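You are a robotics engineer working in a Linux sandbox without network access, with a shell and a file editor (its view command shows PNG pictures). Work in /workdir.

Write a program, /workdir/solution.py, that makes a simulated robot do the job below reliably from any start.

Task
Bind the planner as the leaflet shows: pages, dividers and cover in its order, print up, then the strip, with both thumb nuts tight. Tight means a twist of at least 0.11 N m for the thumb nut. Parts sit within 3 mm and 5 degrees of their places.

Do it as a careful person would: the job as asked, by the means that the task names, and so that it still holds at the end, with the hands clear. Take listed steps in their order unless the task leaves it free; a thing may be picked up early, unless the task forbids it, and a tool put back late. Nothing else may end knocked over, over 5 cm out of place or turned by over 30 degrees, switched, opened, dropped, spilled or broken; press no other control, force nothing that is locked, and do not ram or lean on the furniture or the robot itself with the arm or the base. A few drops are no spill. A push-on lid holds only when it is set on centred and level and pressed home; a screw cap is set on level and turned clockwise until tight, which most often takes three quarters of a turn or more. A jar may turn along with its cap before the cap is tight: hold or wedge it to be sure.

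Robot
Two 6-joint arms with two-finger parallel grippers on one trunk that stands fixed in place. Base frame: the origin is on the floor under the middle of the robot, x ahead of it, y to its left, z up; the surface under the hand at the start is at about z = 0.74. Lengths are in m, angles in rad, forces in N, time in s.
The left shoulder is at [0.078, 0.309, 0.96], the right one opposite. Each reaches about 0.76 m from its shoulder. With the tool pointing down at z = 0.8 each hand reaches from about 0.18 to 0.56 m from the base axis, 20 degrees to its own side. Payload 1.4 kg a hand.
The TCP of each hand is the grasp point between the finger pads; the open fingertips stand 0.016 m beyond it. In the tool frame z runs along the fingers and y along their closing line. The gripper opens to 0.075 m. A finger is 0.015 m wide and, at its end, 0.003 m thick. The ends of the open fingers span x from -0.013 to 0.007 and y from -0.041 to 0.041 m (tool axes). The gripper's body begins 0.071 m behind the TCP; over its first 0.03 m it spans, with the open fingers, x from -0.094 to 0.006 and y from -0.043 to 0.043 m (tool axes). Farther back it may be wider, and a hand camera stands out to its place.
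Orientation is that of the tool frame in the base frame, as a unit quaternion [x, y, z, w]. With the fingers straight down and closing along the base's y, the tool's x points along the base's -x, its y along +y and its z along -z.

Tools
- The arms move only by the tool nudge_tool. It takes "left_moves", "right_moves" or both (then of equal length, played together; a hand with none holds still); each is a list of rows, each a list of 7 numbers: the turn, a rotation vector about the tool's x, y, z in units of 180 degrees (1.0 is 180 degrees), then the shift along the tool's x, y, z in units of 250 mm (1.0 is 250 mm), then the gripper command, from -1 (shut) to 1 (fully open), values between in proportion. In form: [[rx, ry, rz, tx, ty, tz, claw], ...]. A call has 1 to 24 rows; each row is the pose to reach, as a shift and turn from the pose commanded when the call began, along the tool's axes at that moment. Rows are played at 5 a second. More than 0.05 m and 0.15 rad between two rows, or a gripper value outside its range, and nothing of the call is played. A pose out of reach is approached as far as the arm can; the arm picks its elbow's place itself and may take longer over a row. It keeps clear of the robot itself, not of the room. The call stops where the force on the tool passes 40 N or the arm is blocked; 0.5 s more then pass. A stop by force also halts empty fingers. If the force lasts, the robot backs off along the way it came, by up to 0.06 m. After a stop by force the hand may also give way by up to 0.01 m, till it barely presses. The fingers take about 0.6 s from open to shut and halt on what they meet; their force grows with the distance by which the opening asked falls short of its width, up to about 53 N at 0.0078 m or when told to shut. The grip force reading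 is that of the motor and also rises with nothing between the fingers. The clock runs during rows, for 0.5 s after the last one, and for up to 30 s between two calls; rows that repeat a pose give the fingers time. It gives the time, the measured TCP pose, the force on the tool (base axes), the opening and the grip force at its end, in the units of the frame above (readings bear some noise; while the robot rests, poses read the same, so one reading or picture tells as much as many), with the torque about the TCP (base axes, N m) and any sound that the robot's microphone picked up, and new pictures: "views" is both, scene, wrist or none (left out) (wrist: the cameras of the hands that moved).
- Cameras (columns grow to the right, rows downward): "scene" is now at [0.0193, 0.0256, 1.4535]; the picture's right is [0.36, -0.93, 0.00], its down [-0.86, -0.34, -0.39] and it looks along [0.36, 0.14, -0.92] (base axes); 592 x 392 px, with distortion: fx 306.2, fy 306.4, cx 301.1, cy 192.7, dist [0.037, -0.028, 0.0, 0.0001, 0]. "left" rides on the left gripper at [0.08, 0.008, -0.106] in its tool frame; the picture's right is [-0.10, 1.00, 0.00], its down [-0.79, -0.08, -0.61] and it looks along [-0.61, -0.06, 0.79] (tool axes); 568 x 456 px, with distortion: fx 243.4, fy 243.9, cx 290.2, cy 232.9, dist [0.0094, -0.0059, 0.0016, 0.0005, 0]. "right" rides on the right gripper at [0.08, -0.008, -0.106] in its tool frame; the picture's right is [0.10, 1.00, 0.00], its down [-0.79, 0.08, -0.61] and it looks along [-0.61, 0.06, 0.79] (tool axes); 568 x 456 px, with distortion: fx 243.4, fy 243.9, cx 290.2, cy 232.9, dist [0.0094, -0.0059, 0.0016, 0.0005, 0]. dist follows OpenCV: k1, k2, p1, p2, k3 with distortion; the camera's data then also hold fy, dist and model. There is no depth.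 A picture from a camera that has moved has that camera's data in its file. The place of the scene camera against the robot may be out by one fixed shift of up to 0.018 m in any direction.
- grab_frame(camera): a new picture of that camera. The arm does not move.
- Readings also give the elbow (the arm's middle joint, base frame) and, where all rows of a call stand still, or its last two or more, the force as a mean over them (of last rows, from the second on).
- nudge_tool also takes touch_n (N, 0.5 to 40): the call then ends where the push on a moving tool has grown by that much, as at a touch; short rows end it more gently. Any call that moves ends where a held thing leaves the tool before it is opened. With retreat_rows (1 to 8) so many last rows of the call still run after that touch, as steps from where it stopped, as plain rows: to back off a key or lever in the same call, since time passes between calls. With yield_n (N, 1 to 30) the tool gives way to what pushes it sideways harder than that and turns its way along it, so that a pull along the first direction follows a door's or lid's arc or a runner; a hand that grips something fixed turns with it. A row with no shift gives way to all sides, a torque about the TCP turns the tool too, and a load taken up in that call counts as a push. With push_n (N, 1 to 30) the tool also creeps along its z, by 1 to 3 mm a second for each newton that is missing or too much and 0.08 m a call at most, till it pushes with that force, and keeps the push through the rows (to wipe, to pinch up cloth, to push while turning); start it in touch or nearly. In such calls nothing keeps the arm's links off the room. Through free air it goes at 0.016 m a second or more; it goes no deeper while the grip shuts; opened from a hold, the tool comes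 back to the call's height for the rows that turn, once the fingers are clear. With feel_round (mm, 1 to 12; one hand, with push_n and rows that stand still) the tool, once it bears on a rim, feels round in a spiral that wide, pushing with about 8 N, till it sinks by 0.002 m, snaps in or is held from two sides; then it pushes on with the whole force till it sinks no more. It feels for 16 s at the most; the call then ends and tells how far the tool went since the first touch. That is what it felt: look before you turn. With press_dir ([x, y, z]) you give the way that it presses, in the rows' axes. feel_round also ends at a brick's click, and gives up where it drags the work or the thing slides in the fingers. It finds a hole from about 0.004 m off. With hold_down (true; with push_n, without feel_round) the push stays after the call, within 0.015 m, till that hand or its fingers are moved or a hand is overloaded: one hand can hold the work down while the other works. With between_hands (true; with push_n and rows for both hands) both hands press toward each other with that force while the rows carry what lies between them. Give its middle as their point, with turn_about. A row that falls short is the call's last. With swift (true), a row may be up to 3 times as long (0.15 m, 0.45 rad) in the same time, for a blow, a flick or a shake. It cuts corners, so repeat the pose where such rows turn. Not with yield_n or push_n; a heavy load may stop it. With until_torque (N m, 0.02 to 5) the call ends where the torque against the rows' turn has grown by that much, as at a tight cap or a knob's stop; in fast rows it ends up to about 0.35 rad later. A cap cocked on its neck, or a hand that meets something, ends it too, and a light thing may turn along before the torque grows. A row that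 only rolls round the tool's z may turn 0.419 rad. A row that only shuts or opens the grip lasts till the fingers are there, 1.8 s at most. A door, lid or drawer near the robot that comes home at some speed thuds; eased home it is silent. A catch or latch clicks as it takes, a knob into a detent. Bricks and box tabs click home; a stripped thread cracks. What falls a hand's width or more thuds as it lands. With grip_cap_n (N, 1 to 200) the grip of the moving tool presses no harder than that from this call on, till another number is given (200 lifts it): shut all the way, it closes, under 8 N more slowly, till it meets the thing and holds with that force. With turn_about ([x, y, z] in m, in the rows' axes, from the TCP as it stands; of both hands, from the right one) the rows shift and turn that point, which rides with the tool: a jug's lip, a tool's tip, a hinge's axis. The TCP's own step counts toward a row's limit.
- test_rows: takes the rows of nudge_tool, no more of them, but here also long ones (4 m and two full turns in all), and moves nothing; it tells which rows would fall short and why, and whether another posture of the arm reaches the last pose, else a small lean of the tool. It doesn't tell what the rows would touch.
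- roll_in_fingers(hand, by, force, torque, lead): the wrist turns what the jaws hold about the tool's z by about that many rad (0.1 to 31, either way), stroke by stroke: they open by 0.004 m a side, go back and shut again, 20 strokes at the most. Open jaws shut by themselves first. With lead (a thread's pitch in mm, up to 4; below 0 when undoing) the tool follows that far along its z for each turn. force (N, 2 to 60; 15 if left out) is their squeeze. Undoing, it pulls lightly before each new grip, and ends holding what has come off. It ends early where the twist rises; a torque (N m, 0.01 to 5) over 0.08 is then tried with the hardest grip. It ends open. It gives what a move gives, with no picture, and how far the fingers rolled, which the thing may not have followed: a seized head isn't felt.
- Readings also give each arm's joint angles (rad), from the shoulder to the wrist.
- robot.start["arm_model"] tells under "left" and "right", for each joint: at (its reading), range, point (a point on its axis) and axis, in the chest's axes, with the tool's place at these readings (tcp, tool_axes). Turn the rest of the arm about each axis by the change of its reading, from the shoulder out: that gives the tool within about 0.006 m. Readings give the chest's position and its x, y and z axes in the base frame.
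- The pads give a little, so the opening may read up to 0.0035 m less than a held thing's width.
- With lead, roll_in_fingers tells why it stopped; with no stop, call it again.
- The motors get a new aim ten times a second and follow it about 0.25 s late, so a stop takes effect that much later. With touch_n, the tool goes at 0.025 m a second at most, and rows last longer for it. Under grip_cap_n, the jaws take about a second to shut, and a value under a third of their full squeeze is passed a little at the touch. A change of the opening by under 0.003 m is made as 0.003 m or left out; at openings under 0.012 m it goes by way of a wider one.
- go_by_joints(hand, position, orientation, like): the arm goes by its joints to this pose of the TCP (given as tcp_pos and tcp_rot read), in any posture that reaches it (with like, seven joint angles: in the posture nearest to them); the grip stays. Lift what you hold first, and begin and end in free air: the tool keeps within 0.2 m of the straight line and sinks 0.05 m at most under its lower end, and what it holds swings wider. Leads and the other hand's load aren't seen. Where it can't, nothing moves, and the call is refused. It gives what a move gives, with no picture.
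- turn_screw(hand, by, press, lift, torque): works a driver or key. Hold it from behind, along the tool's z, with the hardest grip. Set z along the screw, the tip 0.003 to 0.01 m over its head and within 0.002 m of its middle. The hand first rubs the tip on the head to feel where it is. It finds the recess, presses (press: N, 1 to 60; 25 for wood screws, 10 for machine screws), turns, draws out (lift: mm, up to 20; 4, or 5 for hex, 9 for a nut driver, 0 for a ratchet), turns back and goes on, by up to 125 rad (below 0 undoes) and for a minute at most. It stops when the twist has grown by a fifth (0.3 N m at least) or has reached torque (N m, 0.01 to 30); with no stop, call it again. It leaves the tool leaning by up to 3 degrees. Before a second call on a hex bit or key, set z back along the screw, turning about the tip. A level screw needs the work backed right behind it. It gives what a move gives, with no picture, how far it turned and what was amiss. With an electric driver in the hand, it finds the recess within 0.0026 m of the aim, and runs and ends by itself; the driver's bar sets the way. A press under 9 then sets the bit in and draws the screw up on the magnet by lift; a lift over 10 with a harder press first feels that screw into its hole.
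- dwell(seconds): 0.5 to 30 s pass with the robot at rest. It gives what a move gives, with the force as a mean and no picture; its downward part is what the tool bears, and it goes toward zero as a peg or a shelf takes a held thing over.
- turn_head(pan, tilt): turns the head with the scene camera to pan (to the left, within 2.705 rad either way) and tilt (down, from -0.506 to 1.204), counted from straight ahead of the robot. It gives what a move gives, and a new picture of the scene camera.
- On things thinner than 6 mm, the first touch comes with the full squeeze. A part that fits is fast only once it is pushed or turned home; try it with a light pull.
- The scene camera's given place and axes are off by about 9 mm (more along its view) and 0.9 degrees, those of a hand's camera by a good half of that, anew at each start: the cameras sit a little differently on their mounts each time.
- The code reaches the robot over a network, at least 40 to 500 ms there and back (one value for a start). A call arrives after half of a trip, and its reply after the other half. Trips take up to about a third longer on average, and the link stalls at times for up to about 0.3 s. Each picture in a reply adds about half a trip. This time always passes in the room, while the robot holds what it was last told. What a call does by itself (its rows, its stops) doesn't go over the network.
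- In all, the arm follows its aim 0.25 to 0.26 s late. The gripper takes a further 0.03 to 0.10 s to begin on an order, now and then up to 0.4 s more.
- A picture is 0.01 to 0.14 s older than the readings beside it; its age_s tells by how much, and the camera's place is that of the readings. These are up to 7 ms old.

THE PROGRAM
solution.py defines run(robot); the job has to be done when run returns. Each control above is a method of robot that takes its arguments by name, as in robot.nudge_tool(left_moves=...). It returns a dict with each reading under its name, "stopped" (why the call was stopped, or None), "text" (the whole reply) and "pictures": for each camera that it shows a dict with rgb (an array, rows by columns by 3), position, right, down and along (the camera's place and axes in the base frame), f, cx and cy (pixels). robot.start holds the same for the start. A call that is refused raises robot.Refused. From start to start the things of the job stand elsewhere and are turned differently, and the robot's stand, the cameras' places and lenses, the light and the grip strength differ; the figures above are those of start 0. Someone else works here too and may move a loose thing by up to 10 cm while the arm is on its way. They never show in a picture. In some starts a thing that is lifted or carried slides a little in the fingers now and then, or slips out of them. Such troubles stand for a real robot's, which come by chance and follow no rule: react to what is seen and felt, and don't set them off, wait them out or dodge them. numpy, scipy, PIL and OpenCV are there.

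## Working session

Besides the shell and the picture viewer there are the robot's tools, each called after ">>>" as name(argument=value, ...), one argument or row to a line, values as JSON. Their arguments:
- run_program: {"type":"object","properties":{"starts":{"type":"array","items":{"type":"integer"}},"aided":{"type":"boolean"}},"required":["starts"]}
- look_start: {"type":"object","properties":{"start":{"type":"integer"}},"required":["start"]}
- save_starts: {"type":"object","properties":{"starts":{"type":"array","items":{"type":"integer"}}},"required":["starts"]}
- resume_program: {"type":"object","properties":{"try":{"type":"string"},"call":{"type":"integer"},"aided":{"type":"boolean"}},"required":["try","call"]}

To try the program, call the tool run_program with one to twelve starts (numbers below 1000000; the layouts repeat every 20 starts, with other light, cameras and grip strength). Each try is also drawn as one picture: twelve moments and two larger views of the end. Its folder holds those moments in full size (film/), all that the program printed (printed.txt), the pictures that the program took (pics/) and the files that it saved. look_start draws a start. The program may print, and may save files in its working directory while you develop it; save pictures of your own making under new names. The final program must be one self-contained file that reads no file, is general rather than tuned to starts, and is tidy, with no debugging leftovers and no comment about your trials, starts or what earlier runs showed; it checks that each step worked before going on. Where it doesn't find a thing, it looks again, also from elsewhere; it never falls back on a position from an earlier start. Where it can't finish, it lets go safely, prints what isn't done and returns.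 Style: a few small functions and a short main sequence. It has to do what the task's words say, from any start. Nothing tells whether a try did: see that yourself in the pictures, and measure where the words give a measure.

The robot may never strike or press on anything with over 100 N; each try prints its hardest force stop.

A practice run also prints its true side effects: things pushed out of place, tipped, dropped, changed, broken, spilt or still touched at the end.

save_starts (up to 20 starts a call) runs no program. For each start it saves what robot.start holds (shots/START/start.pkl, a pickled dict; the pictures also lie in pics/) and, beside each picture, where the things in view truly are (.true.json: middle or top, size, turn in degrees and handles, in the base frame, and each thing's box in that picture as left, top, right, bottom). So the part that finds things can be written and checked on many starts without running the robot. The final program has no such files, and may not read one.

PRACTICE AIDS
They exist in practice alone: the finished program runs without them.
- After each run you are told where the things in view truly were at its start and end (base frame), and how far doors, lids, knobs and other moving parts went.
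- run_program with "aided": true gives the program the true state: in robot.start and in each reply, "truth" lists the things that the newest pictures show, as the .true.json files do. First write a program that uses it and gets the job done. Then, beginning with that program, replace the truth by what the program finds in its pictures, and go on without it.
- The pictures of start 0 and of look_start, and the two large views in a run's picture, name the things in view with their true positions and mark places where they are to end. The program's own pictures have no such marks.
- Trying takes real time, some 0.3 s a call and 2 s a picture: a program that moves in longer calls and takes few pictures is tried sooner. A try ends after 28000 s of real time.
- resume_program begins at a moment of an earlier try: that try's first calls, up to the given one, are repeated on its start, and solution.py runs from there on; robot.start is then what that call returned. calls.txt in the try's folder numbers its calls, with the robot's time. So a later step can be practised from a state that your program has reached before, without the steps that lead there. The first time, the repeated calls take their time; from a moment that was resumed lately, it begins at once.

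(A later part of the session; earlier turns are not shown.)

```bash
cd /workdir; ls; ls src; wc -l src/*; cat build.py; cat devwrap.py; cat e7.py; cat e_state.py | head -50
```

```text
__pycache__
an1.py
an2.py
an3.py
an4.py
an4b.py
an5.py
an6.py
build.py
cal.pkl
core.py
dev.py
devwrap.py
ds.py
e1.py
e2.py
e3.py
e4.py
e5.py
e6.py
e6b.py
e7.py
e_state.py
kin.py
lg.py
pics
pv.py
rp.py
runs
shots
solution.py
src
src_018
st.py
start0
t1.py
t10.py
t11.py
t12.py
t13.py
t14.py
t15.py
t16.py
t17.py
t18.py
t19.py
t2.py
t20.py
t21.py
t3.py
t4.py
t5.py
t6.py
t7.py
t8.py
t9.py
tr.py
v
view.py
vis.py
10_head.py
20_vision.py
30_arm.py
40_find.py
50_plan.py
60_handle.py
  190 src/10_head.py
  272 src/20_vision.py
  254 src/30_arm.py
  159 src/40_find.py
  115 src/50_plan.py
  272 src/60_handle.py
 1262 total
import glob,sys,re
src=''.join(open(f).read() for f in sorted(glob.glob('/workdir/src/*.py')))
open('/workdir/core.py','w').write(src+'\n\ndef note(tag, **kw): pass\n')
if len(sys.argv)>1:
    if sys.argv[1]=='final': open('/workdir/solution.py','w').write(re.sub(r'(?m)^ *note\(.*\n','',src))
    else: open('/workdir/solution.py','w').write(src+'\n\n'+open('/workdir/devwrap.py').read()+'\n\n'+''.join(open(f).read() for f in sys.argv[1:] if f!='dev')+'\n\nrun = logged(run)\n')
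import sys as _sys, pickle as _pickle, traceback as _tb, time as _time
np.set_printoptions(precision=4, suppress=True, linewidth=170)
LOG = []
def _strip(r):
    r = dict(r)
    if r.get('pictures'):
        r['pictures'] = {c: dict(p, rgb=cv2.imencode('.png', p['rgb'])[1]) for c, p in r['pictures'].items()}
    return r
def _state(b):
    return dict(arms=[{k: v for k, v in vars(a).items() if k not in ('robot', 'chain', 'reply', 'load')} for a in b.arms],
                parts=[vars(p) for p in b.bound[:1] + b.sheets + b.nuts], trays=[vars(t) for t in b.trays], vacant=b.vacant)
def note(tag, **kw):
    if 'bench' in kw: kw['bench'] = _state(kw['bench'])
    LOG.append(dict(call='note', tag=tag, kw=_pickle.loads(_pickle.dumps(kw)), r={}))
def restore(robot, st):
    b = Bench(robot)
    for a, d in zip(b.arms, st['arms']):
        for k in ('offsets', 'base', 'white', 'eye', 'trim'): setattr(a, k, d.get(k, getattr(a, k)))
    for p, d in zip(b.bound[:1] + b.sheets + b.nuts, st['parts']): vars(p).update(d)
    b.bound += [p for p in b.sheets if p.on_posts]
    b.trays = [Part(**t) for t in st['trays']]; b.vacant = st['vacant']
    return b
class _Proxy:
    def __init__(s, robot):
        s._r = robot; s.start = robot.start; s.Refused = robot.Refused; s.truth = {}
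        s._see(robot.start)
    def _see(s, r):
        for t in r.get('truth') or []:
            s.truth[t['name']] = t
    def __getattr__(s, name):
        f = getattr(s._r, name)
        def call(**kw):
            try:
                r = f(**kw)
            except s.Refused as e:
                LOG.append(dict(call=name, kw=kw, r={}, refused=str(e))); raise
            s._see(r)
            LOG.append(dict(call=name, kw=kw, r=_strip(r)))
            return r
        return call
def logged(main):
    def run(robot):
        t0 = _time.process_time()
        try:
            main(_Proxy(robot))
        except Exception:
            _e = _sys.exc_info(); print(" > ".join(f"{f.name}:{f.lineno}" for f in _tb.extract_tb(_e[2])[1:]), repr(_e[1]))
        print('calls', sum(e['call'] != 'note' for e in LOG), 'cpu %.0f' % (_time.process_time() - t0))
        if type(robot).__name__ != 'Replay':
            _pickle.dump((_strip(robot.start), LOG), open('log.pkl', 'wb'))
    return run
def true_pose(t):
    return flat(t['centre'][0], t['centre'][1], t['foot_top_z'][1], np.radians(t['yaw']))
_look = Arm.look
def _noted_look(self):
    p = _look(self)
    LOG[-1]['view'] = dict(pose=p.pose, white=self.white, hand=self.hand, opening=self.opening, side=self.side)
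    return p
Arm.look = _noted_look
def say(tag, r):
    print(tag, r['text'][:r['text'].find(' t: ')][:300] if ' t: ' in r['text'] else r['text'][:300], '|', r.get('sound'))
def run(robot):
    bench = restore(robot, STATE)
    nut = bench.nuts[0]
    arm = fetch(bench, nut)
    planner = bench.top().pose
    line_up(bench, arm, planner)
    arm.move(raised(arm.hand, -0.008), step=0.004, learn=0)
    misses_posts(bench, arm, planner)
    note('state', bench=bench)
import base64
STATE=_pickle.loads(base64.b64decode(b'gASVgB0AAAAAAAB9lCiMBGFybXOUXZQofZQojARzaWRllIwEbGVmdJSMB29mZnNldHOUjBZudW1weS5fY29yZS5tdWx0aWFycmF5lIwMX3JlY29uc3RydWN0lJOUjAVudW1weZSMB25kYXJyYXmUk5RLAIWUQwFilIeUUpQoSwFLBoWUaAqMBWR0eXBllJOUjAJmOJSJiIeUUpQoSwOMATyUTk5OSv////9K/////0sAdJRiiUMwAAAAAAAAAACtr+b2EV6AP9uuSvocEEi/HzBAXYKIXD9E9mWPNOWlPxiId4Hd9Jo/lHSUYowHaGVhZGluZ5RoCWgMSwCFlGgOh5RSlChLAUsGhZRoFolDMAAAAAAAAPA/AAAAAAAA8L8AAAAAAADwvwAAAAAAAPA/AAAAAAAA8D8AAAAAAADwP5R0lGKMBXNsYWNrlGgJaAxLAIWUaA6HlFKUKEsBSwaFlGgWiUMwACcR0yMHZD/6fmq8dJNYv2EyVTAqqTO/LUMc6+I2Sj8AIGbM6kwgP/yp8dJNYlA/lHSUYowGam9pbnRzlGgJaAxLAIWUaA6HlFKUKEsBSwaFlGgWiUMw+ESOpiye5T9Z2FFpkG7EPwSTj7goKwJASM8PMuV/6z8IGMeNIDv+P8B7BHa6tf8/lHSUYowEdHJpbZRoCWgMSwCFlGgOh5RSlChLAUsCSwaGlGgWiUNgOPXLSTkIZ79Q1upLUFBtv/hJJpow2nS/hGQnP/cTcT8IuxX6fo9jPxBZPsa7WlA/IKzqOqprQL8wYPWswMttP/jhiZ80JXi/gDiLvLFuPr8AJIgqG25hvzl2AqTHW2O/lHSUYowEYmFzZZRoCWgMSwCFlGgOh5RSlChLAUsESwSGlGgWiUOAAAAAAAAA8D8AAAAAAAAAAAAAAAAAAAAAuiGH7VCUeD8AAAAAAAAAAAAAAAAAAPA/AAAAAAAAAACA2e6xnvtpvwAAAAAAAAAAAAAAAAAAAAAAAAAAAADwP2QLopYVcU2/AAAAAAAAAAAAAAAAAAAAAAAAAAAAAAAAAAAAAAAA8D+UdJRijAV3aGl0ZZRoCWgMSwCFlGgOh5RSlChLAUsDhZRoE4wCZjSUiYiHlFKUKEsDaBdOTk5K/////0r/////SwB0lGKJQwyADTdDAIAyQwBzMEOUdJRijARjbGF3lEc/nrhR64UeuIwFZ3Jhc3CUaAloDEsAhZRoDoeUUpQoSwFLBEsEhpRoFolDgIxjtStFh+0/jLSAzQPURj8C99/m4KnYv2g8W5yRbZs/aYhIOTxyRD8n8BJ9///vvywnVhnLjjS/AIARyDLU6b42IJ1s4anYv09Tpdy1sAk/UCRFnEWH7b8AxRTzISRsvwAAAAAAAAAAAAAAAAAAAAAAAAAAAAAAAAAAAAAAAPA/lHSUYowHb3BlbmluZ5RHP58G9pRGc4KMA2V5ZZRoCWgMSwCFlGgOh5RSlChLAUsESwSGlGgWiUOAWwI8jmWPuL9iBKBiVBzpv5O/d5i/mOO/A0wURzdGtD8j/VfzNdrvPyQhqjfwP7O/F5sdMPqBrr/Kk6y5EG10P4JfqjadNkc/28CNoW+w47+eLzXwxTnpP3yN2Axis76/AAAAAAAAAAAAAAAAAAAAAAAAAAAAAAAAAAAAAAAA8D+UdJRijAVtb3VudJRoCWgMSwCFlGgOh5RSlChLAUsESwSGlGgWiUOANJ/JN/pVub8BCIcEFTHpv+pnK+UReuO/DOuEYuIhtD+igCogyNfvP5228zmoGLS/OdbwP5fbrr9AjDnKsE1/P3AQPcfJ2zW/+q87OnSS479rUO61EFHpP+i9SKJUKr+/AAAAAAAAAAAAAAAAAAAAAAAAAAAAAAAAA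AAAAAAA8D+UdJRijANhaW2UaAloDEsAhZRoDoeUUpQoSwFLBEsEhpRoFolDgAJ4ZSdxztC/bju6E7mq7r9yNAJbvsO8P3KEMqjlCtE/HJ/oP4rZ7L/21m3wh0DSP02tIwDd0tQ/kpuKp/aCwz+JYFBuywHWv6qKOFgcPZC/5rk4IV0L7r/IQ1FrBcXqPwAAAAAAAAAAAAAAAAAAAAAAAAAAAAAAAAAAAAAAAPA/lHSUYnV9lChoBIwFcmlnaHSUaAZoCWgMSwCFlGgOh5RSlChLAUsGhZRoFolDMAAAAAAAAAAACK5wMBX+cD/Bywo74qaEP6j5gM40x4m/fPSbKhZafb99xS6j0vWav5R0lGJoG2gJaAxLAIWUaA6HlFKUKEsBSwaFlGgWiUMwAAAAAAAA8L8AAAAAAADwvwAAAAAAAPA/AAAAAAAA8D8AAAAAAADwPwAAAAAAAPC/lHSUYmgiaAloDEsAhZRoDoeUUpQoSwFLBoWUaBaJQzD6fmq8dJNovwBOpPVZ7FW/YTJVMCqpM78tQxzr4jZKP8e6uI0G8FY/oA9DMZw5S7+UdJRiaCloCWgMSwCFlGgOh5RSlChLAUsGhZRoFolDMP7oV3KFaua/QuMGDIKjyT+9M3F/nWf6PzT1m5fYmfQ/I4TaB/Bi+T8w2kc0I+WXP5R0lGJoMGgJaAxLAIWUaA6HlFKUKEsBSwJLBoaUaBaJQ2BAquOK+kdeP0Cb1tKOgWS/PEG22zFkez8AT0F2o2NIP7gehetRuI4/lN/oSHDPaj8A8LeR/LNFP3goobHoMWS/QBjlErZRMr/861tV81l8v4Cv3JuslHa/YMjLYH8nZr+UdJRiaDdoCWgMSwCFlGgOh5RSlChLAUsESwSGlGgWiUOAAAAAAAAA8D8AAAAAAAAAAAAAAAAAAAAAZr7LLRVWSz8AAAAAAAAAAAAAAAAAAPA/AAAAAAAAAAD6E1NfMmU1PwAAAAAAAAAAAAAAAAAAAAAAAAAAAADwP1im9xwsGlQ/AAAAAAAAAAAAAAAAAAAAAAAAAAAAAAAAAAAAAAAA8D+UdJRiaD5oCWgMSwCFlGgOh5RSlChLAUsDhZRoRYlDDIDaLkMAiCVDgE4lQ5R0lGJoSUc/szMzMzMzM2hKTmhRRz+zOcDr7fpEaFJoCWgMSwCFlGgOh5RSlChLAUsESwSGlGgWiUOAPr3o5cU5tz8GDlZreSvpv6wlZZ7Pi+O/B0hxVifitD88HdnMEt7vPzGAoYJ3RbM/mYa4ktwZqj9XfC5q1SN/v6G3JPTKGXg/ZLqb+fmc47/2wSvnvEjpP/8ghOJvpb+/AAAAAAAAAAAAAAAAAAAAAAAAAAAAAAAAAAAAAAAA8D+UdJRiaFloCWgMSwCFlGgOh5RSlChLAUsESwSGlGgWiUOA6p3M9IKtuD/jPTmmSzTpv/67F8xKeeO/oGV0WsNitD946Jc/2dnvPw+WhPsElbM/WxznBD0Jrj/AD9gfOfB9v5bXOVldjTY/mzBnw2aQ47/iVcnMplLpP4AuUvxHj7+/AAAAAAAAAAAAAAAAAAAAAAAAAAAAAAAAAAAAAAAA8D+UdJRiaGBoCWgMSwCFlGgOh5RSlChLAUsESwSGlGgWiUOAKG5Jspjk578yc4cRQUnlPxLv1bUs3HS/PVtm/74U0T9hYQURHknlP1Xy5ipu4+c/zPa9AJKIkL+RTRqIYcTev7D2aB9ia3y/lLKsZp2gj78iPRtt0/7vvyCMye4CFu8/AAAAAAAAAAAAAAAAAAAAAAAAAAAAAAAAAAAAAAAA8D+UdJRidWWMBXBhcnRzlF2UKH2UKIwEbmFtZZSMCmJhY2sgY292ZXKUjAR0aW50lIwGcHVycGxllIwFdGhpY2uURz9keuFHrhR7jAZsZW5ndGiURz/DMzMzMzMzjAV3aWR0aJRHP6ysCDEm6XmMBmNvcm5lcpRHP3BiTdLxqfyMBmhvbGVfeZRHP5Jul41P3zuMBHBvc3SURwAAAAAAAAAAjAdwcmludGVklImMCG9uX3Bvc3RzlIiMBHBvc2WUaAloDEsAhZRoDoeUUpQoSwFLBEsEhpRoFolDgAzX28Yi1dC/HPsAfpbf7j8AAAAAAAAAAJRfzQOfC9E/HPsAfpbf7r8M19vGItXQvwAAAAAAAACArswosQLYyD8AAAAAAAAAgAAAAAAAAAAA/v//////7z8dvOg80rnnPwAAAAAAAAAAAAAAAAAAAAAAAAAAAAAAAAAAAAAAAPA/lHSUYnV9lChoqIwLZ3JlZW4gcGFnZXOUaKqMCnBhbGUgZ3JlZW6UaKxHP4BiTdLxqfxorUc/wzMzMzMzM2iuRz+srAgxJul5aK9HP3BiTdLxqfxosEc/km6XjU/fO2ixRwAAA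AAAAAAAaLKJaLOIaLRoCWgMSwCFlGgOh5RSlChLAUsESwSGlGgWiUOAnyRVoS2w0L9cDpgjmuTuPwAAAAAAAAAA/0IFlYHb0D9cDpgjmuTuv58kVaEtsNC/AAAAAAAAAIBIx2CM0PnIPwAAAAAAAACAAAAAAAAAAAAAAAAAAADwP35u2nPX/ec/AAAAAAAAAAAAAAAAAAAAAAAAAAAAAAAAAAAAAAAA8D+UdJRidX2UKGiojA1ncmVlbiBkaXZpZGVylGiqjAVncmVlbpRorEc/YGJN0vGp/GitRz/DMzMzMzMzaK5HP6ysCDEm6Xlor0c/cGJN0vGp/GiwRz+SbpeNT987aLFHAAAAAAAAAABosolos4hotGgJaAxLAIWUaA6HlFKUKEsBSwRLBIaUaBaJQ4D9pGn3usnQv5Vn5ecj4e4/AAAAAAAAAACa/TEt7cbQP5Vn5ecj4e6//aRp97rJ0L8AAAAAAAAAgEug2JPP7cg/AAAAAAAAAIAAAAAAAAAAAAAAAAAAAPA/3w7xwicO6D8AAAAAAAAAAAAAAAAAAAAAAAAAAAAAAAAAAAAAAADwP5R0lGJ1fZQoaKiMDHllbGxvdyBwYWdlc5RoqowLcGFsZSB5ZWxsb3eUaKxHP4BiTdLxqfxorUc/wzMzMzMzM2iuRz+srAgxJul5aK9HP3BiTdLxqfxosEc/km6XjU/fO2ixRwAAAAAAAAAAaLKJaLOIaLRoCWgMSwCFlGgOh5RSlChLAUsESwSGlGgWiUOA9xJ+wWt20L80v/Z6WOzuPwAAAAAAAAAAzIoJUj+90D80v/Z6WOzuv/cSfsFrdtC/AAAAAAAAAIB5P5P+rAXJPwAAAAAAAACAAAAAAAAAAAAAAAAAAADwP71BZczPU+g/AAAAAAAAAAAAAAAAAAAAAAAAAAAAAAAAAAAAAAAA8D+UdJRidX2UKGiojA55ZWxsb3cgZGl2aWRlcpRoqowGeWVsbG93lGisRz9gYk3S8an8aK1HP8MzMzMzMzNorkc/rKwIMSbpeWivRz9wYk3S8an8aLBHP5Jul41P3ztosUcAAAAAAAAAAGiyiWiziGi0aAloDEsAhZRoDoeUUpQoSwFLBEsEhpRoFolDgJuerS7Bj9C/KbRKivbo7j8AAAAAAAAAAP/lh4FKs9A/KbRKivbo7r+bnq0uwY/QvwAAAAAAAACAe1oEsy7+yD8AAAAAAAAAgAAAAAAAAAAA/v//////7z9+kG1tlGHoPwAAAAAAAAAAAAAAAAAAAAAAAAAAAAAAAAAAAAAAAPA/lHSUYnV9lChoqIwKcGluayBwYWdlc5RoqowJcGFsZSBwaW5rlGisRz+AYk3S8an8aK1HP8MzMzMzMzNorkc/rKwIMSbpeWivRz9wYk3S8an8aLBHP5Jul41P3ztosUcAAAAAAAAAAGiyiWiziGi0aAloDEsAhZRoDoeUUpQoSwFLBEsEhpRoFolDgGr4UF1GgtC/ymoa/cPq7j8AAAAAAAAAAL4wPDKLtNA/ymoa/cPq7r9q+FBdRoLQvwAAAAAAAACAoBqCq98YyT8AAAAAAAAAgAAAAAAAAAAA////////7z9i8qKnEKHoPwAAAAAAAAAAAAAAAAAAAAAAAAAAAAAAAAAAAAAAAPA/lHSUYnV9lChoqIwMcGluayBkaXZpZGVylGiqjARwaW5rlGisRz9gYk3S8an8aK1HP8MzMzMzMzNorkc/rKwIMSbpeWivRz9wYk3S8an8aLBHP5Jul41P3ztosUcAAAAAAAAAAGiyiWiziGi0aAloDEsAhZRoDoeUUpQoSwFLBEsEhpRoFolDgMJZUuhI0NC/5QIaqT/g7j8AAAAAAAAAAGxuNtJMxdA/5QIaqT/g7r/CWVLoSNDQvwAAAAAAAACA0DGuP65ByT8AAAAAAAAAgAAAAAAAAAAA////////7z/9CN8wF7DoPwAAAAAAAAAAAAAAAAAAAAAAAAAAAAAAAAAAAAAAAPA/lHSUYnV9lChoqIwLZnJvbnQgY292ZXKUaKpoq2isRz9gYk3S8an8aK1HP8MzMzMzMzNorkc/rKwIMSbpeWivRz9wYk3S8an8aLBHP5Jul41P3ztosUcAAAAAAAAAAGiyiGiziGi0aAloDEsAhZRoDoeUUpQoSwFLBEsEhpRoFolDgNf0R9TO7tC/iWUw1RPc7j8AAAAAAAAAAE0x898LvNA/iWUw1RPc7r/X9EfUzu7QvwAAAAAAAACAJoQqhJo/yT8AAAAAAAAAgAAAAAAAAAAA/v//////7z+oKggEd8boPwAAAAAAAAAAAAAAAAAAAAAAAAAAAAAAAAAAAAAAAPA/lHSUYnV9lChoqIwFc3RyaXCUaKqMBHdvb2SUaKxHP3R64UeuF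HtorUc/wzMzMzMzM2iuRz+SbpeNT987aK9HP3BiTdLxqfxosEcAAAAAAAAAAGixRwAAAAAAAAAAaLKJaLOIaLRoCWgMSwCFlGgOh5RSlChLAUsESwSGlGgWiUOAu9WrGy630L/pVNPap+PuPwAAAAAAAAAARe1lrivN0T/pVNPap+Puv7vVqxsut9C/AAAAAAAAAIAIh+szPH7IPwAAAAAAAACAAAAAAAAAAAAAAAAAAADwP46bCALv7Og/AAAAAAAAAAAAAAAAAAAAAAAAAAAAAAAAAAAAAAAA8D+UdJRidX2UKGiojAl0aHVtYiBudXSUaKqMBWJyYXNzlGisRz+LpeNT987ZaK1HP5R64UeuFHtorkc/lHrhR64Ue2ivRz+EeuFHrhR7aLBHAAAAAAAAAABosUe/qp++dsi0OWiyiWiziWi0aAloDEsAhZRoDoeUUpQoSwFLBEsEhpRoFolDgAVe/////+8/SRmeHk0WRz7WSz/kjXTJPpKWSmhoyNs/ZwZgUIAdR75NuP7////vP81pqDUvGtI+fY6fdAcMkb+VibfdjXTJvhOm9DcvGtK+Txb+////7z8qnlk7Cy3oPwAAAAAAAAAAAAAAAAAAAAAAAAAAAAAAAAAAAAAAAPA/lHSUYnV9lChoqGoDAQAAaKpqBAEAAGisRz+LpeNT987ZaK1HP5R64UeuFHtorkc/lHrhR64Ue2ivRz+EeuFHrhR7aLBHAAAAAAAAAABosUc/qp++dsi0OWiyiWiziWi0aAloDEsAhZRoDoeUUpQoSwFLBEsEhpRoFolDgOOu/v///+8/zeyBzuZ8Dr46BCj/Z1zSPpivBzNkSt4/Q8IvYTs7Dj7VzP/////vP4ZEBeC5nLw+D9o3anGJeT/QDkP/Z1zSvtq68N65nLy+tHv+////7z8pmdezBy3oPwAAAAAAAAAAAAAAAAAAAAAAAAAAAAAAAAAAAAAAAPA/lHSUYnVljAV0cmF5c5RdlCh9lChoqIwEdHJheZRoqowEZ3JleZRorEc/iJN0vGp++mitRz/TMzMzMzMzaK5HP9HrhR64Uexor0c/cGJN0vGp/GiwRz+SbpeNT987aLFHAAAAAAAAAABosolos4lotGgJaAxLAIWUaA6HlFKUKEsBSwRLBIaUaBaJQ4BxneIjgY/vP5txoBLMI8W/AAAAAAAAAAC6j+KesjDXP5txoBLMI8U/cZ3iI4GP7z8AAAAAAAAAAMfUUMQWoeA/AAAAAAAAAAAAAAAAAAAAAAAAAAAAAPA/qvHSTWIQ6D8AAAAAAAAAAAAAAAAAAAAAAAAAAAAAAAAAAAAAAADwP5R0lGJ1fZQoaKhqFQEAAGiqahYBAABorEc/iJN0vGp++mitRz/TMzMzMzMzaK5HP9HrhR64Uexor0c/cGJN0vGp/GiwRz+SbpeNT987aLFHAAAAAAAAAABosolos4lotGgJaAxLAIWUaA6HlFKUKEsBSwRLBIaUaBaJQ4B1/QD3IO7vPwzcDeqI5rA/AAAAAAAAAAA96CRnxvTWPwzcDeqI5rC/df0A9yDu7z8AAAAAAAAAANdp6UYbhbK/AAAAAAAAAAAAAAAAAAAAAAAAAAAAAPA/qvHSTWIQ6D8AAAAAAAAAAAAAAAAAAAAAAAAAAAAAAAAAAAAAAADwP5R0lGJ1ZYwGdmFjYW50lF2UKGgJaAxLAIWUaA6HlFKUKEsBSwRLBIaUaBaJQ4AZzEih0pLvP2HxDi/t08S/AAAAAAAAAAB8V1k6iXDTP2HxDi/t08Q/GcxIodKS7z8AAAAAAAAAACltYR4/SuA/AAAAAAAAAAAAAAAAAAAAAAAAAAAAAPA/ipcyveJQ6D8AAAAAAAAAAAAAAAAAAAAAAAAAAAAAAAAAAAAAAADwP5R0lGJoCWgMSwCFlGgOh5RSlChLAUsESwSGlGgWiUOAF8YdGfDy7z9GemCj1uasPwAAAAAAAAAAz95ci3od0z9GemCj1uasvxfGHRnw8u8/AAAAAAAAAABxBVQGffXDvwAAAAAAAAAAAAAAAAAAAAAAAAAAAADwPy7qAOF1Heg/AAAAAAAAAAAAAAAAAAAAAAAAAAAAAAAAAAAAAAAA8D+UdJRiaAloDEsAhZRoDoeUUpQoSwFLBEsEhpRoFolDgDhGgsFbkO8/crXo0lsPxb8AAAAAAAAAAADW9XlhX9Q/crXo0lsPxT84RoLBW5DvPwAAAAAAAAAAFGfW1JYH2z8AAAAAAAAAAAAAAAAAAAAAAAAAAAAA8D9BGC2V70voPwAAAAAAAAAAAAAAAAAAAAAAAAAAAAAAAAAAAAAAAPA/lHSUYmgJaAxLAIWUaA6HlFKUKEsBSwRLBIaUaBaJQ4BTCJDX//LvPzXsjfhp1aw/AAAAA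AAAAABa96jF1bXTPzXsjfhp1ay/UwiQ1//y7z8AAAAAAAAAAP3966XfBpY/AAAAAAAAAAAAAAAAAAAAAAAAAAAAAPA/EwsSbAMV6D8AAAAAAAAAAAAAAAAAAAAAAAAAAAAAAAAAAAAAAADwP5R0lGJoCWgMSwCFlGgOh5RSlChLAUsESwSGlGgWiUOAgBuBhQmO7z/s+/DUukbFvwAAAAAAAAAAoxgUN9aE0j/s+/DUukbFP4AbgYUJju8/AAAAAAAAAACrLyY+yhXjPwAAAAAAAAAAAAAAAAAAAAAAAAAAAADwP8yGo8GJVeg/AAAAAAAAAAAAAAAAAAAAAAAAAAAAAAAAAAAAAAAA8D+UdJRiaAloDEsAhZRoDoeUUpQoSwFLBEsEhpRoFolDgN32j1s+8u8/AQa55MSorT8AAAAAAAAAAHO7dSZBYdM/AQa55MSorb/d9o9bPvLvPwAAAAAAAAAApkkl8902sb8AAAAAAAAAAAAAAAAAAAAAAAAAAAAA8D//2pvvRxroPwAAAAAAAAAAAAAAAAAAAAAAAAAAAAAAAAAAAAAAAPA/lHSUYmgJaAxLAIWUaA6HlFKUKEsBSwRLBIaUaBaJQ4Aj03d8kR3FP2IwGdvDj+8/AAAAAAAAAAD0ZS7VEvvcP2IwGdvDj++/I9N3fJEdxT8AAAAAAAAAAF63dApqGuE/AAAAAAAAAAAAAAAAAAAAAAAAAAAAAPA/RbYtQsoY6D8AAAAAAAAAAAAAAAAAAAAAAAAAAAAAAAAAAAAAAADwP5R0lGJoCWgMSwCFlGgOh5RSlChLAUsESwSGlGgWiUOAUipWPw3Sqz8pdYzJ5fPvvwAAAAAAAAAAyz542AkJ3T8pdYzJ5fPvP1IqVj8N0qs/AAAAAAAAAAB2m8GilbO+vwAAAAAAAAAAAAAAAAAAAAAAAAAAAADwPxennLtYJOg/AAAAAAAAAAAAAAAAAAAAAAAAAAAAAAAAAAAAAAAA8D+UdJRiZXUu'))
```

```bash
cd /workdir; cat src/10_head* src/20_vision*
```

```text
"""Binds the post-bound planner: threads pages, dividers, cover and strip on the posts and screws the nuts tight.

Poses are 4x4 matrices in the base frame. A part's frame lies in the middle of its top face, x along its
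length and y toward its holes. A hand's frame has the tool's axes and lies between the fingertips.
"""
import functools
import itertools
from dataclasses import dataclass

import cv2
import numpy as np
from scipy.ndimage import gaussian_filter1d
from scipy.optimize import least_squares
from scipy.spatial.transform import Rotation

TABLE = 0.74
TRAY, RAILS = TABLE + 0.004, TABLE + 0.012
FAR_EDGE = 0.66
POST_TOP = TABLE + 0.0475
CLEAR = POST_TOP + 0.018
HOLE_X, HOLE_Y, HOLE_RADIUS = 0.052, 0.018, 0.003
NUT_HEIGHT = 0.0135
OPEN = 0.075

# Colours against the white cloth: log(red / green), log(blue / green), log(brightness).
TINTS = {
    "pale green": (-0.26, -0.18, 0.0), "green": (-0.57, -0.46, -0.35),
    "pale yellow": (0.05, -0.44, 0.1), "yellow": (0.15, -1.15, 0.05),
    "pale pink": (0.27, 0.12, 0.05), "pink": (0.62, 0.23, -0.08),
    "purple": (0.18, 0.36, -0.1), "brown": (0.27, -0.29, -0.65), "wood": (0.27, -0.52, -0.25),
    "white": (0.0, 0.0, 0.0), "grey": (0.0, 0.02, -0.8),
}


@dataclass(eq=False)
class Part:
    name: str
    tint: str
    thick: float
    length: float = 0.150
    width: float = 0.056
    corner: float = 0.004
    hole_y: float = HOLE_Y
    post: float = 0.0
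    printed: bool = False
    on_posts: bool = False
    pose: np.ndarray = None

    @property
    def round(self):
        return self.length == self.width


PLANNER = Part("planner", "purple", 0.05)


class Trouble(Exception):
    """A step did not work out and may be tried again."""


class Missing(Exception):
    """Something that the job needs is not to be had."""


# ---------------------------------------------------------------- geometry

def turn(vector):
    return cv2.Rodrigues(np.array(vector, float))[0]


def turn_of(matrix):
    return Rotation.from_matrix(matrix[:3, :3]).as_rotvec()


def frame(position=(0, 0, 0), axes=None):
    pose = np.eye(4)
    pose[:3, 3] = position
    if axes is not None:
        pose[:3, :3] = axes
    return pose


def inverse(pose):
    return frame(-pose[:3, :3].T @ pose[:3, 3], pose[:3, :3].T)


def step_of(numbers):
    """The pose given by a shift and a rotation vector."""
    return frame(numbers[:3], turn(numbers[3:6]))


def numbers_of(pose):
    return np.r_[pose[:3, 3], turn_of(pose)]


def apply(pose, points):
    return np.asarray(points) @ pose[:3, :3].T + pose[:3, 3]


def flat(x, y, z, yaw):
    return frame((x, y, z), turn((0, 0, yaw)))


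def yaw_of(pose):
    return np.arctan2(pose[1, 0], pose[0, 0])


def tilt_of(pose):
    return np.arccos(min(1.0, abs(pose[2, 2])))


def levelled(pose, z=None):
    return flat(pose[0, 3], pose[1, 3], pose[2, 3] if z is None else z, yaw_of(pose))


def raised(pose, height):
    return frame((0, 0, height)) @ pose


def apart(a, b):
    return np.linalg.norm(a[:2, 3] - b[:2, 3])


def between(a, b, share):
    swing = turn(share * turn_of(b[:3, :3] @ a[:3, :3].T))
    return frame(a[:3, 3] + share * (b[:3, 3] - a[:3, 3]), swing @ a[:3, :3])


def wrap(angle):
    return (angle + np.pi) % (2 * np.pi) - np.pi


def squared_up(axes):
    return Rotation.from_matrix(np.array(axes, float).T).as_matrix()


HALF_TURN = flat(0, 0, 0, np.pi)
JOINTS = [0, 1, 3, 4, 5, 6]


def same_way_round(pose, other):
    return pose if abs(wrap(yaw_of(pose) - yaw_of(other))) < np.pi / 2 else pose @ HALF_TURN


class Chain:
    """Kinematics of one arm: a turret, three joints in an upright plane, a sideways lean and a roll."""

    def __init__(self, model, chest):
        self.at = np.array(model["at"])[JOINTS]
        self.low, self.high = np.array(model["range"])[JOINTS].T
        self.points = np.array(model["point"])[JOINTS] + chest
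        self.axes = np.array([a / np.linalg.norm(a) for a in np.array(model["axis"])[JOINTS]])
        self.home = frame(np.array(model["tcp"]) + chest, squared_up(model["tool_axes"]))
        p = self.points
        wrist = p[5] + self.axes[5] * ((p[4] - p[5]) @ self.axes[5])
        self.wrist = apply(inverse(self.home), wrist)
        self.links = np.linalg.norm([(p[1] - p[0]) * (1, 1, 0), p[2] - p[1], p[3] - p[2], wrist - p[3]], axis=1)
        self.zero = self.angles(self.home)
        self.signs = np.array([np.sign(self.angles(self.forward(self.at + 0.05 * e)) - self.zero) @ e
                               for e in np.eye(6)])

    def forward(self, joints):
        pose = np.eye(4)
        for point, axis, angle in zip(self.points, self.axes, joints - self.at):
            swing = turn(axis * angle)
            pose = pose @ frame(point - swing @ point, swing)
        return pose @ self.home

    def angles(self, pose):
        offset, upper, fore, last = self.links
        wrist = apply(pose, self.wrist)
        dx, dy = wrist[:2] - self.points[0, :2]
        turret = np.arctan2(dy, dx)
        axes = turn((0, 0, -turret)) @ pose[:3, :3]
        dip = np.arctan2(axes[0, 2], axes[2, 2]) % (2 * np.pi)
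        across = np.array([np.cos(dip), 0, -np.sin(dip)]) @ axes
        out = np.hypot(dx, dy) - offset - last * np.sin(dip)
        up = wrist[2] - self.points[1, 2] - last * np.cos(dip)
        bend = np.arccos(np.clip((out ** 2 + up ** 2 - upper ** 2 - fore ** 2) / (2 * upper * fore), -1, 1))
        shoulder = np.arctan2(out, up) - np.arctan2(fore * np.sin(bend), upper + fore * np.cos(bend))
        lean = np.arcsin(np.clip(axes[1, 2], -1, 1))
        return np.array([turret, shoulder, bend, dip - shoulder - bend, lean, np.arctan2(across[1], across[0])])

    def backward(self, pose):
        return self.at + self.signs * (self.angles(pose) - self.zero)

    def room(self, joints):
        """How far (rad) the nearest joint is from its stop, or the elbow from being nearly straight."""
        bend = self.zero[2] + joints[2] - self.at[2]
        return min((joints - self.low).min(), (self.high - joints).min(), 0.5 * (bend - 0.15))


# ---------------------------------------------------------------- pictures

def camera_pose(shot):
    return frame(shot["position"], squared_up([shot["right"], shot["down"], shot["along"]]))


class Picture:
    """One picture with the camera's pose, its colours and the pixels that are hidden by the hand."""

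    def __init__(self, shot, pose, white=None):
        self.rgb, self.pose = shot["rgb"].astype(np.float32), pose
        self.focal, self.middle = np.array([shot["f"], shot["fy"]]), np.array([shot["cx"], shot["cy"]])
        self.lens = np.array(shot["dist"], float)
        self.free = np.ones(self.rgb.shape[:2], np.float32)
        self.white = white

    def project(self, points):
        p = apply(inverse(self.pose), points)
        depth = np.maximum(p[..., 2], 1e-3)
        x, y = p[..., 0] / depth, p[..., 1] / depth
        k1, k2, p1, p2, k3 = self.lens
        r = np.minimum(x * x + y * y, 2.5)
        gain = 1 + r * (k1 + r * (k2 + r * k3))
        bent = [x * gain + 2 * p1 * x * y + p2 * (r + 2 * x * x), y * gain + p1 * (r + 2 * y * y) + 2 * p2 * x * y]
        return np.stack(bent, -1) * self.focal + self.middle

    def hide(self, corners, margin=3):
        ahead = corners[apply(inverse(self.pose), corners)[:, 2] > 0.01]
        if len(ahead):
            hull = cv2.convexHull(np.clip(self.project(ahead), -3000, 3000).round().astype(np.int32))
            cv2.fillConvexPoly(self.free, hull, 0)
            cv2.polylines(self.free, [hull], True, 0, 2 * margin)

    def find_white(self):
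        """The colour of the table cloth in this picture."""
        pixels = self.project(grid(np.array([0.45, 0.15]), 0.6, 0.005, TABLE) * (0.35, 1, 1) + (0.3, 0, 0))
        rgb = sample(self.rgb, pixels)[sample(self.free, pixels) > 0.9]
        rgb = rgb[rgb.max(1) < 250]
        return np.median(rgb[rgb.min(1) >= np.percentile(rgb.min(1), 80)], 0)

    def tints(self):
        log = np.log(cv2.GaussianBlur(self.rgb, (0, 0), 0.7) / np.float32(self.white) + 0.03)
        return np.dstack([log[..., 0] - log[..., 1], log[..., 2] - log[..., 1], log.max(2)])

    def odds(self):
        weights = np.float32((25, 25, 5))
        seen, known = self.tints.reshape(-1, 3) * weights, np.float32(list(TINTS.values())) * weights
        squares = (known ** 2).sum(1)[:, None] - 2 * known @ seen.T + np.einsum("ij,ij->i", seen, seen)
        odds = np.exp(-np.sqrt(np.clip(squares, 0, 900)))
        return dict(zip(TINTS, (odds / (odds.sum(0) + 1e-5)).reshape(-1, *self.free.shape)))

    def likeness(self, tint):
        """For each pixel, from 0 to 1, how much it looks like that tint rather than any other."""
        if tint == "brass":
            return np.clip(-0.7 - 2 * self.tints[..., 1], 0, 1)
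        if tint != "wood":
            return self.odds[tint]
        brownish, light = self.odds["wood"] + self.odds["brown"], self.tints[..., 2]
        around = (cv2.blur(brownish * light, (71, 71)) + 0.3 * TINTS["brown"][2]) / (cv2.blur(brownish, (71, 71)) + 0.3)
        return brownish * np.clip(0.1 + 3.5 * (light - around), 0.2, 1)


def sample(image, pixels):
    places = np.clip(pixels, -9, 2000).astype(np.float32).reshape(len(pixels), -1, 2)
    return cv2.remap(image, places, None, cv2.INTER_LINEAR).reshape(pixels.shape[:-1] + image.shape[2:])


def grid(middle, radius, spacing, z):
    ticks = np.arange(-radius, radius, spacing)
    x, y = np.meshgrid(middle[0] + ticks, middle[1] + ticks)
    return np.dstack([x, y, np.full_like(x, z)])


def beyond(part, pose, points):
    """How far the points lie outside the part's outline; below zero inside it."""
    local = abs(apply(inverse(pose), points)[..., :2]) - (part.length / 2, part.width / 2) + part.corner
    return np.linalg.norm(np.maximum(local, 0), axis=-1) + np.minimum(local.max(-1), 0) - part.corner


@functools.cache
def outline_kernel(part, yaw, spacing):
    """Weights that add up a part's face and take off the band around it."""
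    half = int((part.length / 2 + 0.017) / spacing)
    outside = beyond(part, flat(0, 0, 0, yaw), grid((spacing / 2,) * 2, (half + 0.5) * spacing - 1e-6, spacing, 0))
    face, band = outside < 0, (outside > 0.002) & (outside < 0.010)
    return np.float32(face / face.sum() - band / band.sum())


def find_shapes(picture, part, middle, radius, z, count=1):
    """The best places (score, level pose) for the part's outline within a radius; either way round."""
    spacing = 0.0025 if radius < 0.15 or part.width < 0.03 else 0.005
    points = grid(middle, radius + 0.09, spacing, z)
    pixels = picture.project(points)
    evidence = (sample(picture.likeness(part.tint), pixels) - 0.5) * sample(picture.free, pixels)
    yaws = np.radians(np.arange(0, 180, 180 if part.round else 4))
    scores = np.array([cv2.filter2D(evidence, -1, outline_kernel(part, yaw, spacing), borderType=cv2.BORDER_CONSTANT)
                       for yaw in yaws])
    best, yaws = scores.max(0), yaws[scores.argmax(0)]
    best[(np.linalg.norm(points[..., :2] - middle, axis=2) > radius) | (points[..., 0] > FAR_EDGE)] = -1
    found = []
    for _ in range(count):
        at = np.unravel_index(best.argmax(), best.shape)
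        found.append((float(best[at]), flat(*points[at], yaws[at])))
        best[np.linalg.norm(points - points[at], axis=2) < 0.05] = -1
    return found


def rim(part):
    """Points on the edge of the part's top face, and the outward direction at each."""
    if part.round:
        return part.corner * circle(40), circle(40)
    x, y = part.length / 2 - part.corner, part.width / 2 - part.corner
    rows = [(u, s * y, 0, s) for s in (1, -1) for u in np.linspace(-x, x, 40)]
    rows += [(s * x, v, s, 0) for s in (1, -1) for v in np.linspace(-y, y, int(part.width / 0.0025))]
    rows += [(s * x, t * y, s * np.cos(a), t * np.sin(a))
             for s in (1, -1) for t in (1, -1) for a in (0.3, 0.65, 0.95, 1.3)]
    rows = np.array(rows)
    normals = np.c_[rows[:, 2:], np.zeros(len(rows))]
    return np.c_[rows[:, :2], np.zeros(len(rows))] + part.corner * normals, normals


def holes(part):
    return np.zeros((1, 3)) if part.round else np.array([(s * HOLE_X, part.hole_y, 0) for s in (-1, 1)])


def circle(count):
    angles = np.arange(count) * 2 * np.pi / count
    return np.c_[np.cos(angles), np.sin(angles), np.zeros(count)]


def hole_rims(part):
    ring = circle(16)
    return np.vstack([hole + HOLE_RADIUS * ring for hole in holes(part)]), np.vstack([-ring, -ring])


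def facing(picture, pose, points, normals):
    return ((apply(inverse(pose), picture.pose[:3, 3]) - points) * normals).sum(1) > 0


def find_edges(picture, image, pose, points, normals, reach):
    """Looks across each edge point for the steepest change nearby; gives its pixel, direction and strength."""
    pixels = picture.project(apply(pose, points))
    tangent = picture.project(apply(pose, points + 1e-3 * np.cross((0, 0, 1), normals))) - pixels
    tangent /= np.linalg.norm(tangent, axis=1)[:, None] + 1e-9
    out = tangent[:, ::-1] * (1, -1)
    out *= np.sign(((picture.project(apply(pose, points + 1e-3 * normals)) - pixels) * out).sum(1))[:, None]
    ticks = np.arange(-reach - 2, reach + 2.01, 0.25)
    line = pixels[:, None] + ticks[:, None] * out[:, None]
    profile = sum(sample(image, line + k * tangent[:, None]) for k in (-0.7, 0, 0.7)) / 3
    slope = 4 * gaussian_filter1d(profile, 2.0, axis=1, order=1)
    steep = np.linalg.norm(slope, axis=2) if slope.ndim == 3 else np.maximum(-slope, 0)
    steep *= sample(picture.free, line) > 0.99
    peak = (steep >= np.roll(steep, 1, 1)) & (steep > np.roll(steep, -1, 1)) & (abs(ticks) <= reach)
    k = np.clip((steep * peak * np.exp(-(ticks / reach) ** 2)).argmax(1), 1, len(ticks) - 2)
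    before, here, after = (steep[np.arange(len(k)), k + d] for d in (-1, 0, 1))
    shift = ticks[k] + 0.25 * np.clip(0.5 * (before - after) / np.minimum(before - 2 * here + after, -1e-6), -1, 1)
    seen = sample(picture.free, pixels) > 0.99
    return pixels + shift[:, None] * out, out, here * (before > 0) * (after > 0) * peak.any(1) * seen


def settle(picture, pose, expected, spread, points, pixels, out, weights, slack):
    """The pose that puts the points on the found edges, held toward the expected pose within the spread."""
    def misses(p):
        return ((picture.project(apply(p, points)) - pixels) * out).sum(1)

    for _ in range(5):
        miss = misses(pose)
        slopes = np.array([misses(pose @ step_of(1e-5 * e)) - miss for e in np.eye(6)]).T / 1e-5
        trust = weights / (1 + (miss / slack) ** 2) / (0.6 + slack) ** 2
        pull = numbers_of(inverse(pose) @ expected) / np.square(spread)
        normal = slopes.T @ (slopes * trust[:, None]) + np.diag(1 / np.square(spread))
        pose = pose @ step_of(np.linalg.solve(normal, pull - slopes.T @ (trust * miss)))
    return pose, misses(pose)


def spreads(side, height, tilt, yaw):
    return np.array([side, side, height, tilt, tilt, yaw])


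def fit_colour(picture, part, expected, spread, reaches, flank):
    """Fits the outline to the patch of the part's colour, which takes in that much of the sides in view."""
    pose, likeness = expected, picture.likeness(part.tint)
    points, normals = rim(part)
    for reach in reaches:
        shape = points - np.outer(facing(picture, pose, points, normals), (0, 0, flank))
        pixels, out, strength = find_edges(picture, likeness, pose, shape, normals, reach)
        pose, _ = settle(picture, pose, expected, spread, shape, pixels, out, 1.0 * (strength > 0.06), reach / 4)
    return pose


def fit_edges(picture, part, pose, expected, spread):
    """Refines the pose on the top face's edges. Gives it with the share of seen edge points that agree."""
    points, normals = rim(part)
    if not (part.round or part.on_posts):
        points, normals = (np.vstack(pair) for pair in zip((points, normals), hole_rims(part)))
    for reach in (2.5, 1.5):
        top, foot = (picture.project(apply(pose, points - (0, 0, z))) for z in (0, part.thick))
        pixels, out, _ = find_edges(picture, picture.rgb, pose, points, normals, reach)
        flank = facing(picture, pose, points, normals) * abs(((foot - top) * out).sum(1))
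        shape = points - np.outer((flank > 0) & (flank < 2.5), (0, 0, part.thick / 2))
        pixels, out, strength = find_edges(picture, picture.rgb, pose, shape, normals, reach)
        weights = (strength > 4) / (1 + np.minimum(flank, 2))
        pose, miss = settle(picture, pose, expected, spread, shape, pixels, out, weights, 0.35)
    seen = sample(picture.free, top) > 0.99
    return pose, ((abs(miss) < 0.8) & (strength > 4)).sum() / max(seen.sum(), 20)


def fit_part(picture, part, expected, spread, reaches=(20, 12, 6, 3)):
    """The part's pose near the expected one, and the share of its edge that agrees with the picture."""
    fits = []
    for flank in (part.thick, 0.0, 0.01):
        start = fit_colour(picture, part, expected, spread, reaches, flank)
        fits.append(fit_edges(picture, part, start, expected, spread))
        if fits[-1][1] > 0.93:
            break
    return max(fits, key=lambda fit: fit[1])


def face_colours(picture, part, pose):
    face = grid((0, 0), 0.5, 0.02, 0) * (part.length - 0.02, part.width - 0.008, 0)
    pixels = picture.project(apply(pose, face))
    return sample(picture.rgb, pixels)[sample(picture.free, pixels) > 0.99]


def shows_print(picture, part, pose):
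    """Whether there is white print on the part's face."""
    rgb = face_colours(picture, part, pose)
    rgb = rgb / np.median(rgb, 0)
    return np.mean((rgb[:, 1] > 1.2 * rgb[:, 2]) & (rgb[:, 2] > 0.95)) > 0.04


def hole_marks(picture, part, pose):
    """How clearly the holes, or the posts that stand in them, show where the pose puts them."""
    if part.on_posts:
        spots = np.array([hole + (0, 0, z) for hole in holes(part) for z in np.linspace(0.002, 0.03, 6)])
        brass = np.clip(-0.2 - 2 * picture.tints[..., 1], 0, 1) * picture.free
        return sample(brass, picture.project(apply(pose, spots))).mean()
    face = np.median(face_colours(picture, part, pose), 0)
    spots = holes(part)[:, None] + np.vstack([0.0008 * circle(8), 0.006 * circle(8)])
    pixels = picture.project(apply(pose, spots))
    odd = np.linalg.norm(sample(picture.rgb, pixels) - face, axis=2) / np.linalg.norm(face)
    return np.mean((odd[:, :8].mean(1) - odd[:, 8:].mean(1)) * sample(picture.free, pixels).min(1))


def box(pose, part, grow=0.0):
    """The corners of the part at that pose."""
    halves = (part.length / 2 + grow, part.width / 2 + grow)
    return apply(pose, [(x * halves[0], y * halves[1], z) for x in (1, -1) for y in (1, -1) for z in (0, -part.thick)])


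def finger_corners(side, opening):
    """The corners of one finger in the hand's frame."""
    rows = [(0.006, 0, 0), (0.006, 0.003, 0), (-0.004, 0, 0), (-0.004, 0.003, 0), (-0.05, 0, -0.048),
            (-0.09, 0, -0.08), (0.006, 0, -0.085), (0.006, 0.032, -0.072), (-0.05, 0.032, -0.072)]
    return (np.array(rows) + (0, opening / 2, 0)) * (1, side, 1)


PALM = np.array([(x, y, z) for x in (0.008, -0.094) for y in (0.075, -0.075) for z in (-0.082, -0.125)])


def find_tip(brightest, near):
    """The pixel of a dark fingertip that points up in the picture."""
    left, top = (near - 24).astype(int)
    patch = cv2.resize(brightest[top:top + 56, left:left + 48], None, fx=4, fy=4, interpolation=cv2.INTER_CUBIC)
    finger, ground = np.percentile(patch[-40:], 15), np.percentile(patch[:100], 50)
    _, labels = cv2.connectedComponents(np.uint8(patch < 0.5 * (finger + ground)))
    rows, columns = np.nonzero(labels == np.bincount(labels[-1][labels[-1] > 0], minlength=2).argmax())
    return (np.array([columns[rows < rows.min() + 5].mean(), rows.min()]) + 0.5) / 4 - 0.5 + (left, top)
```

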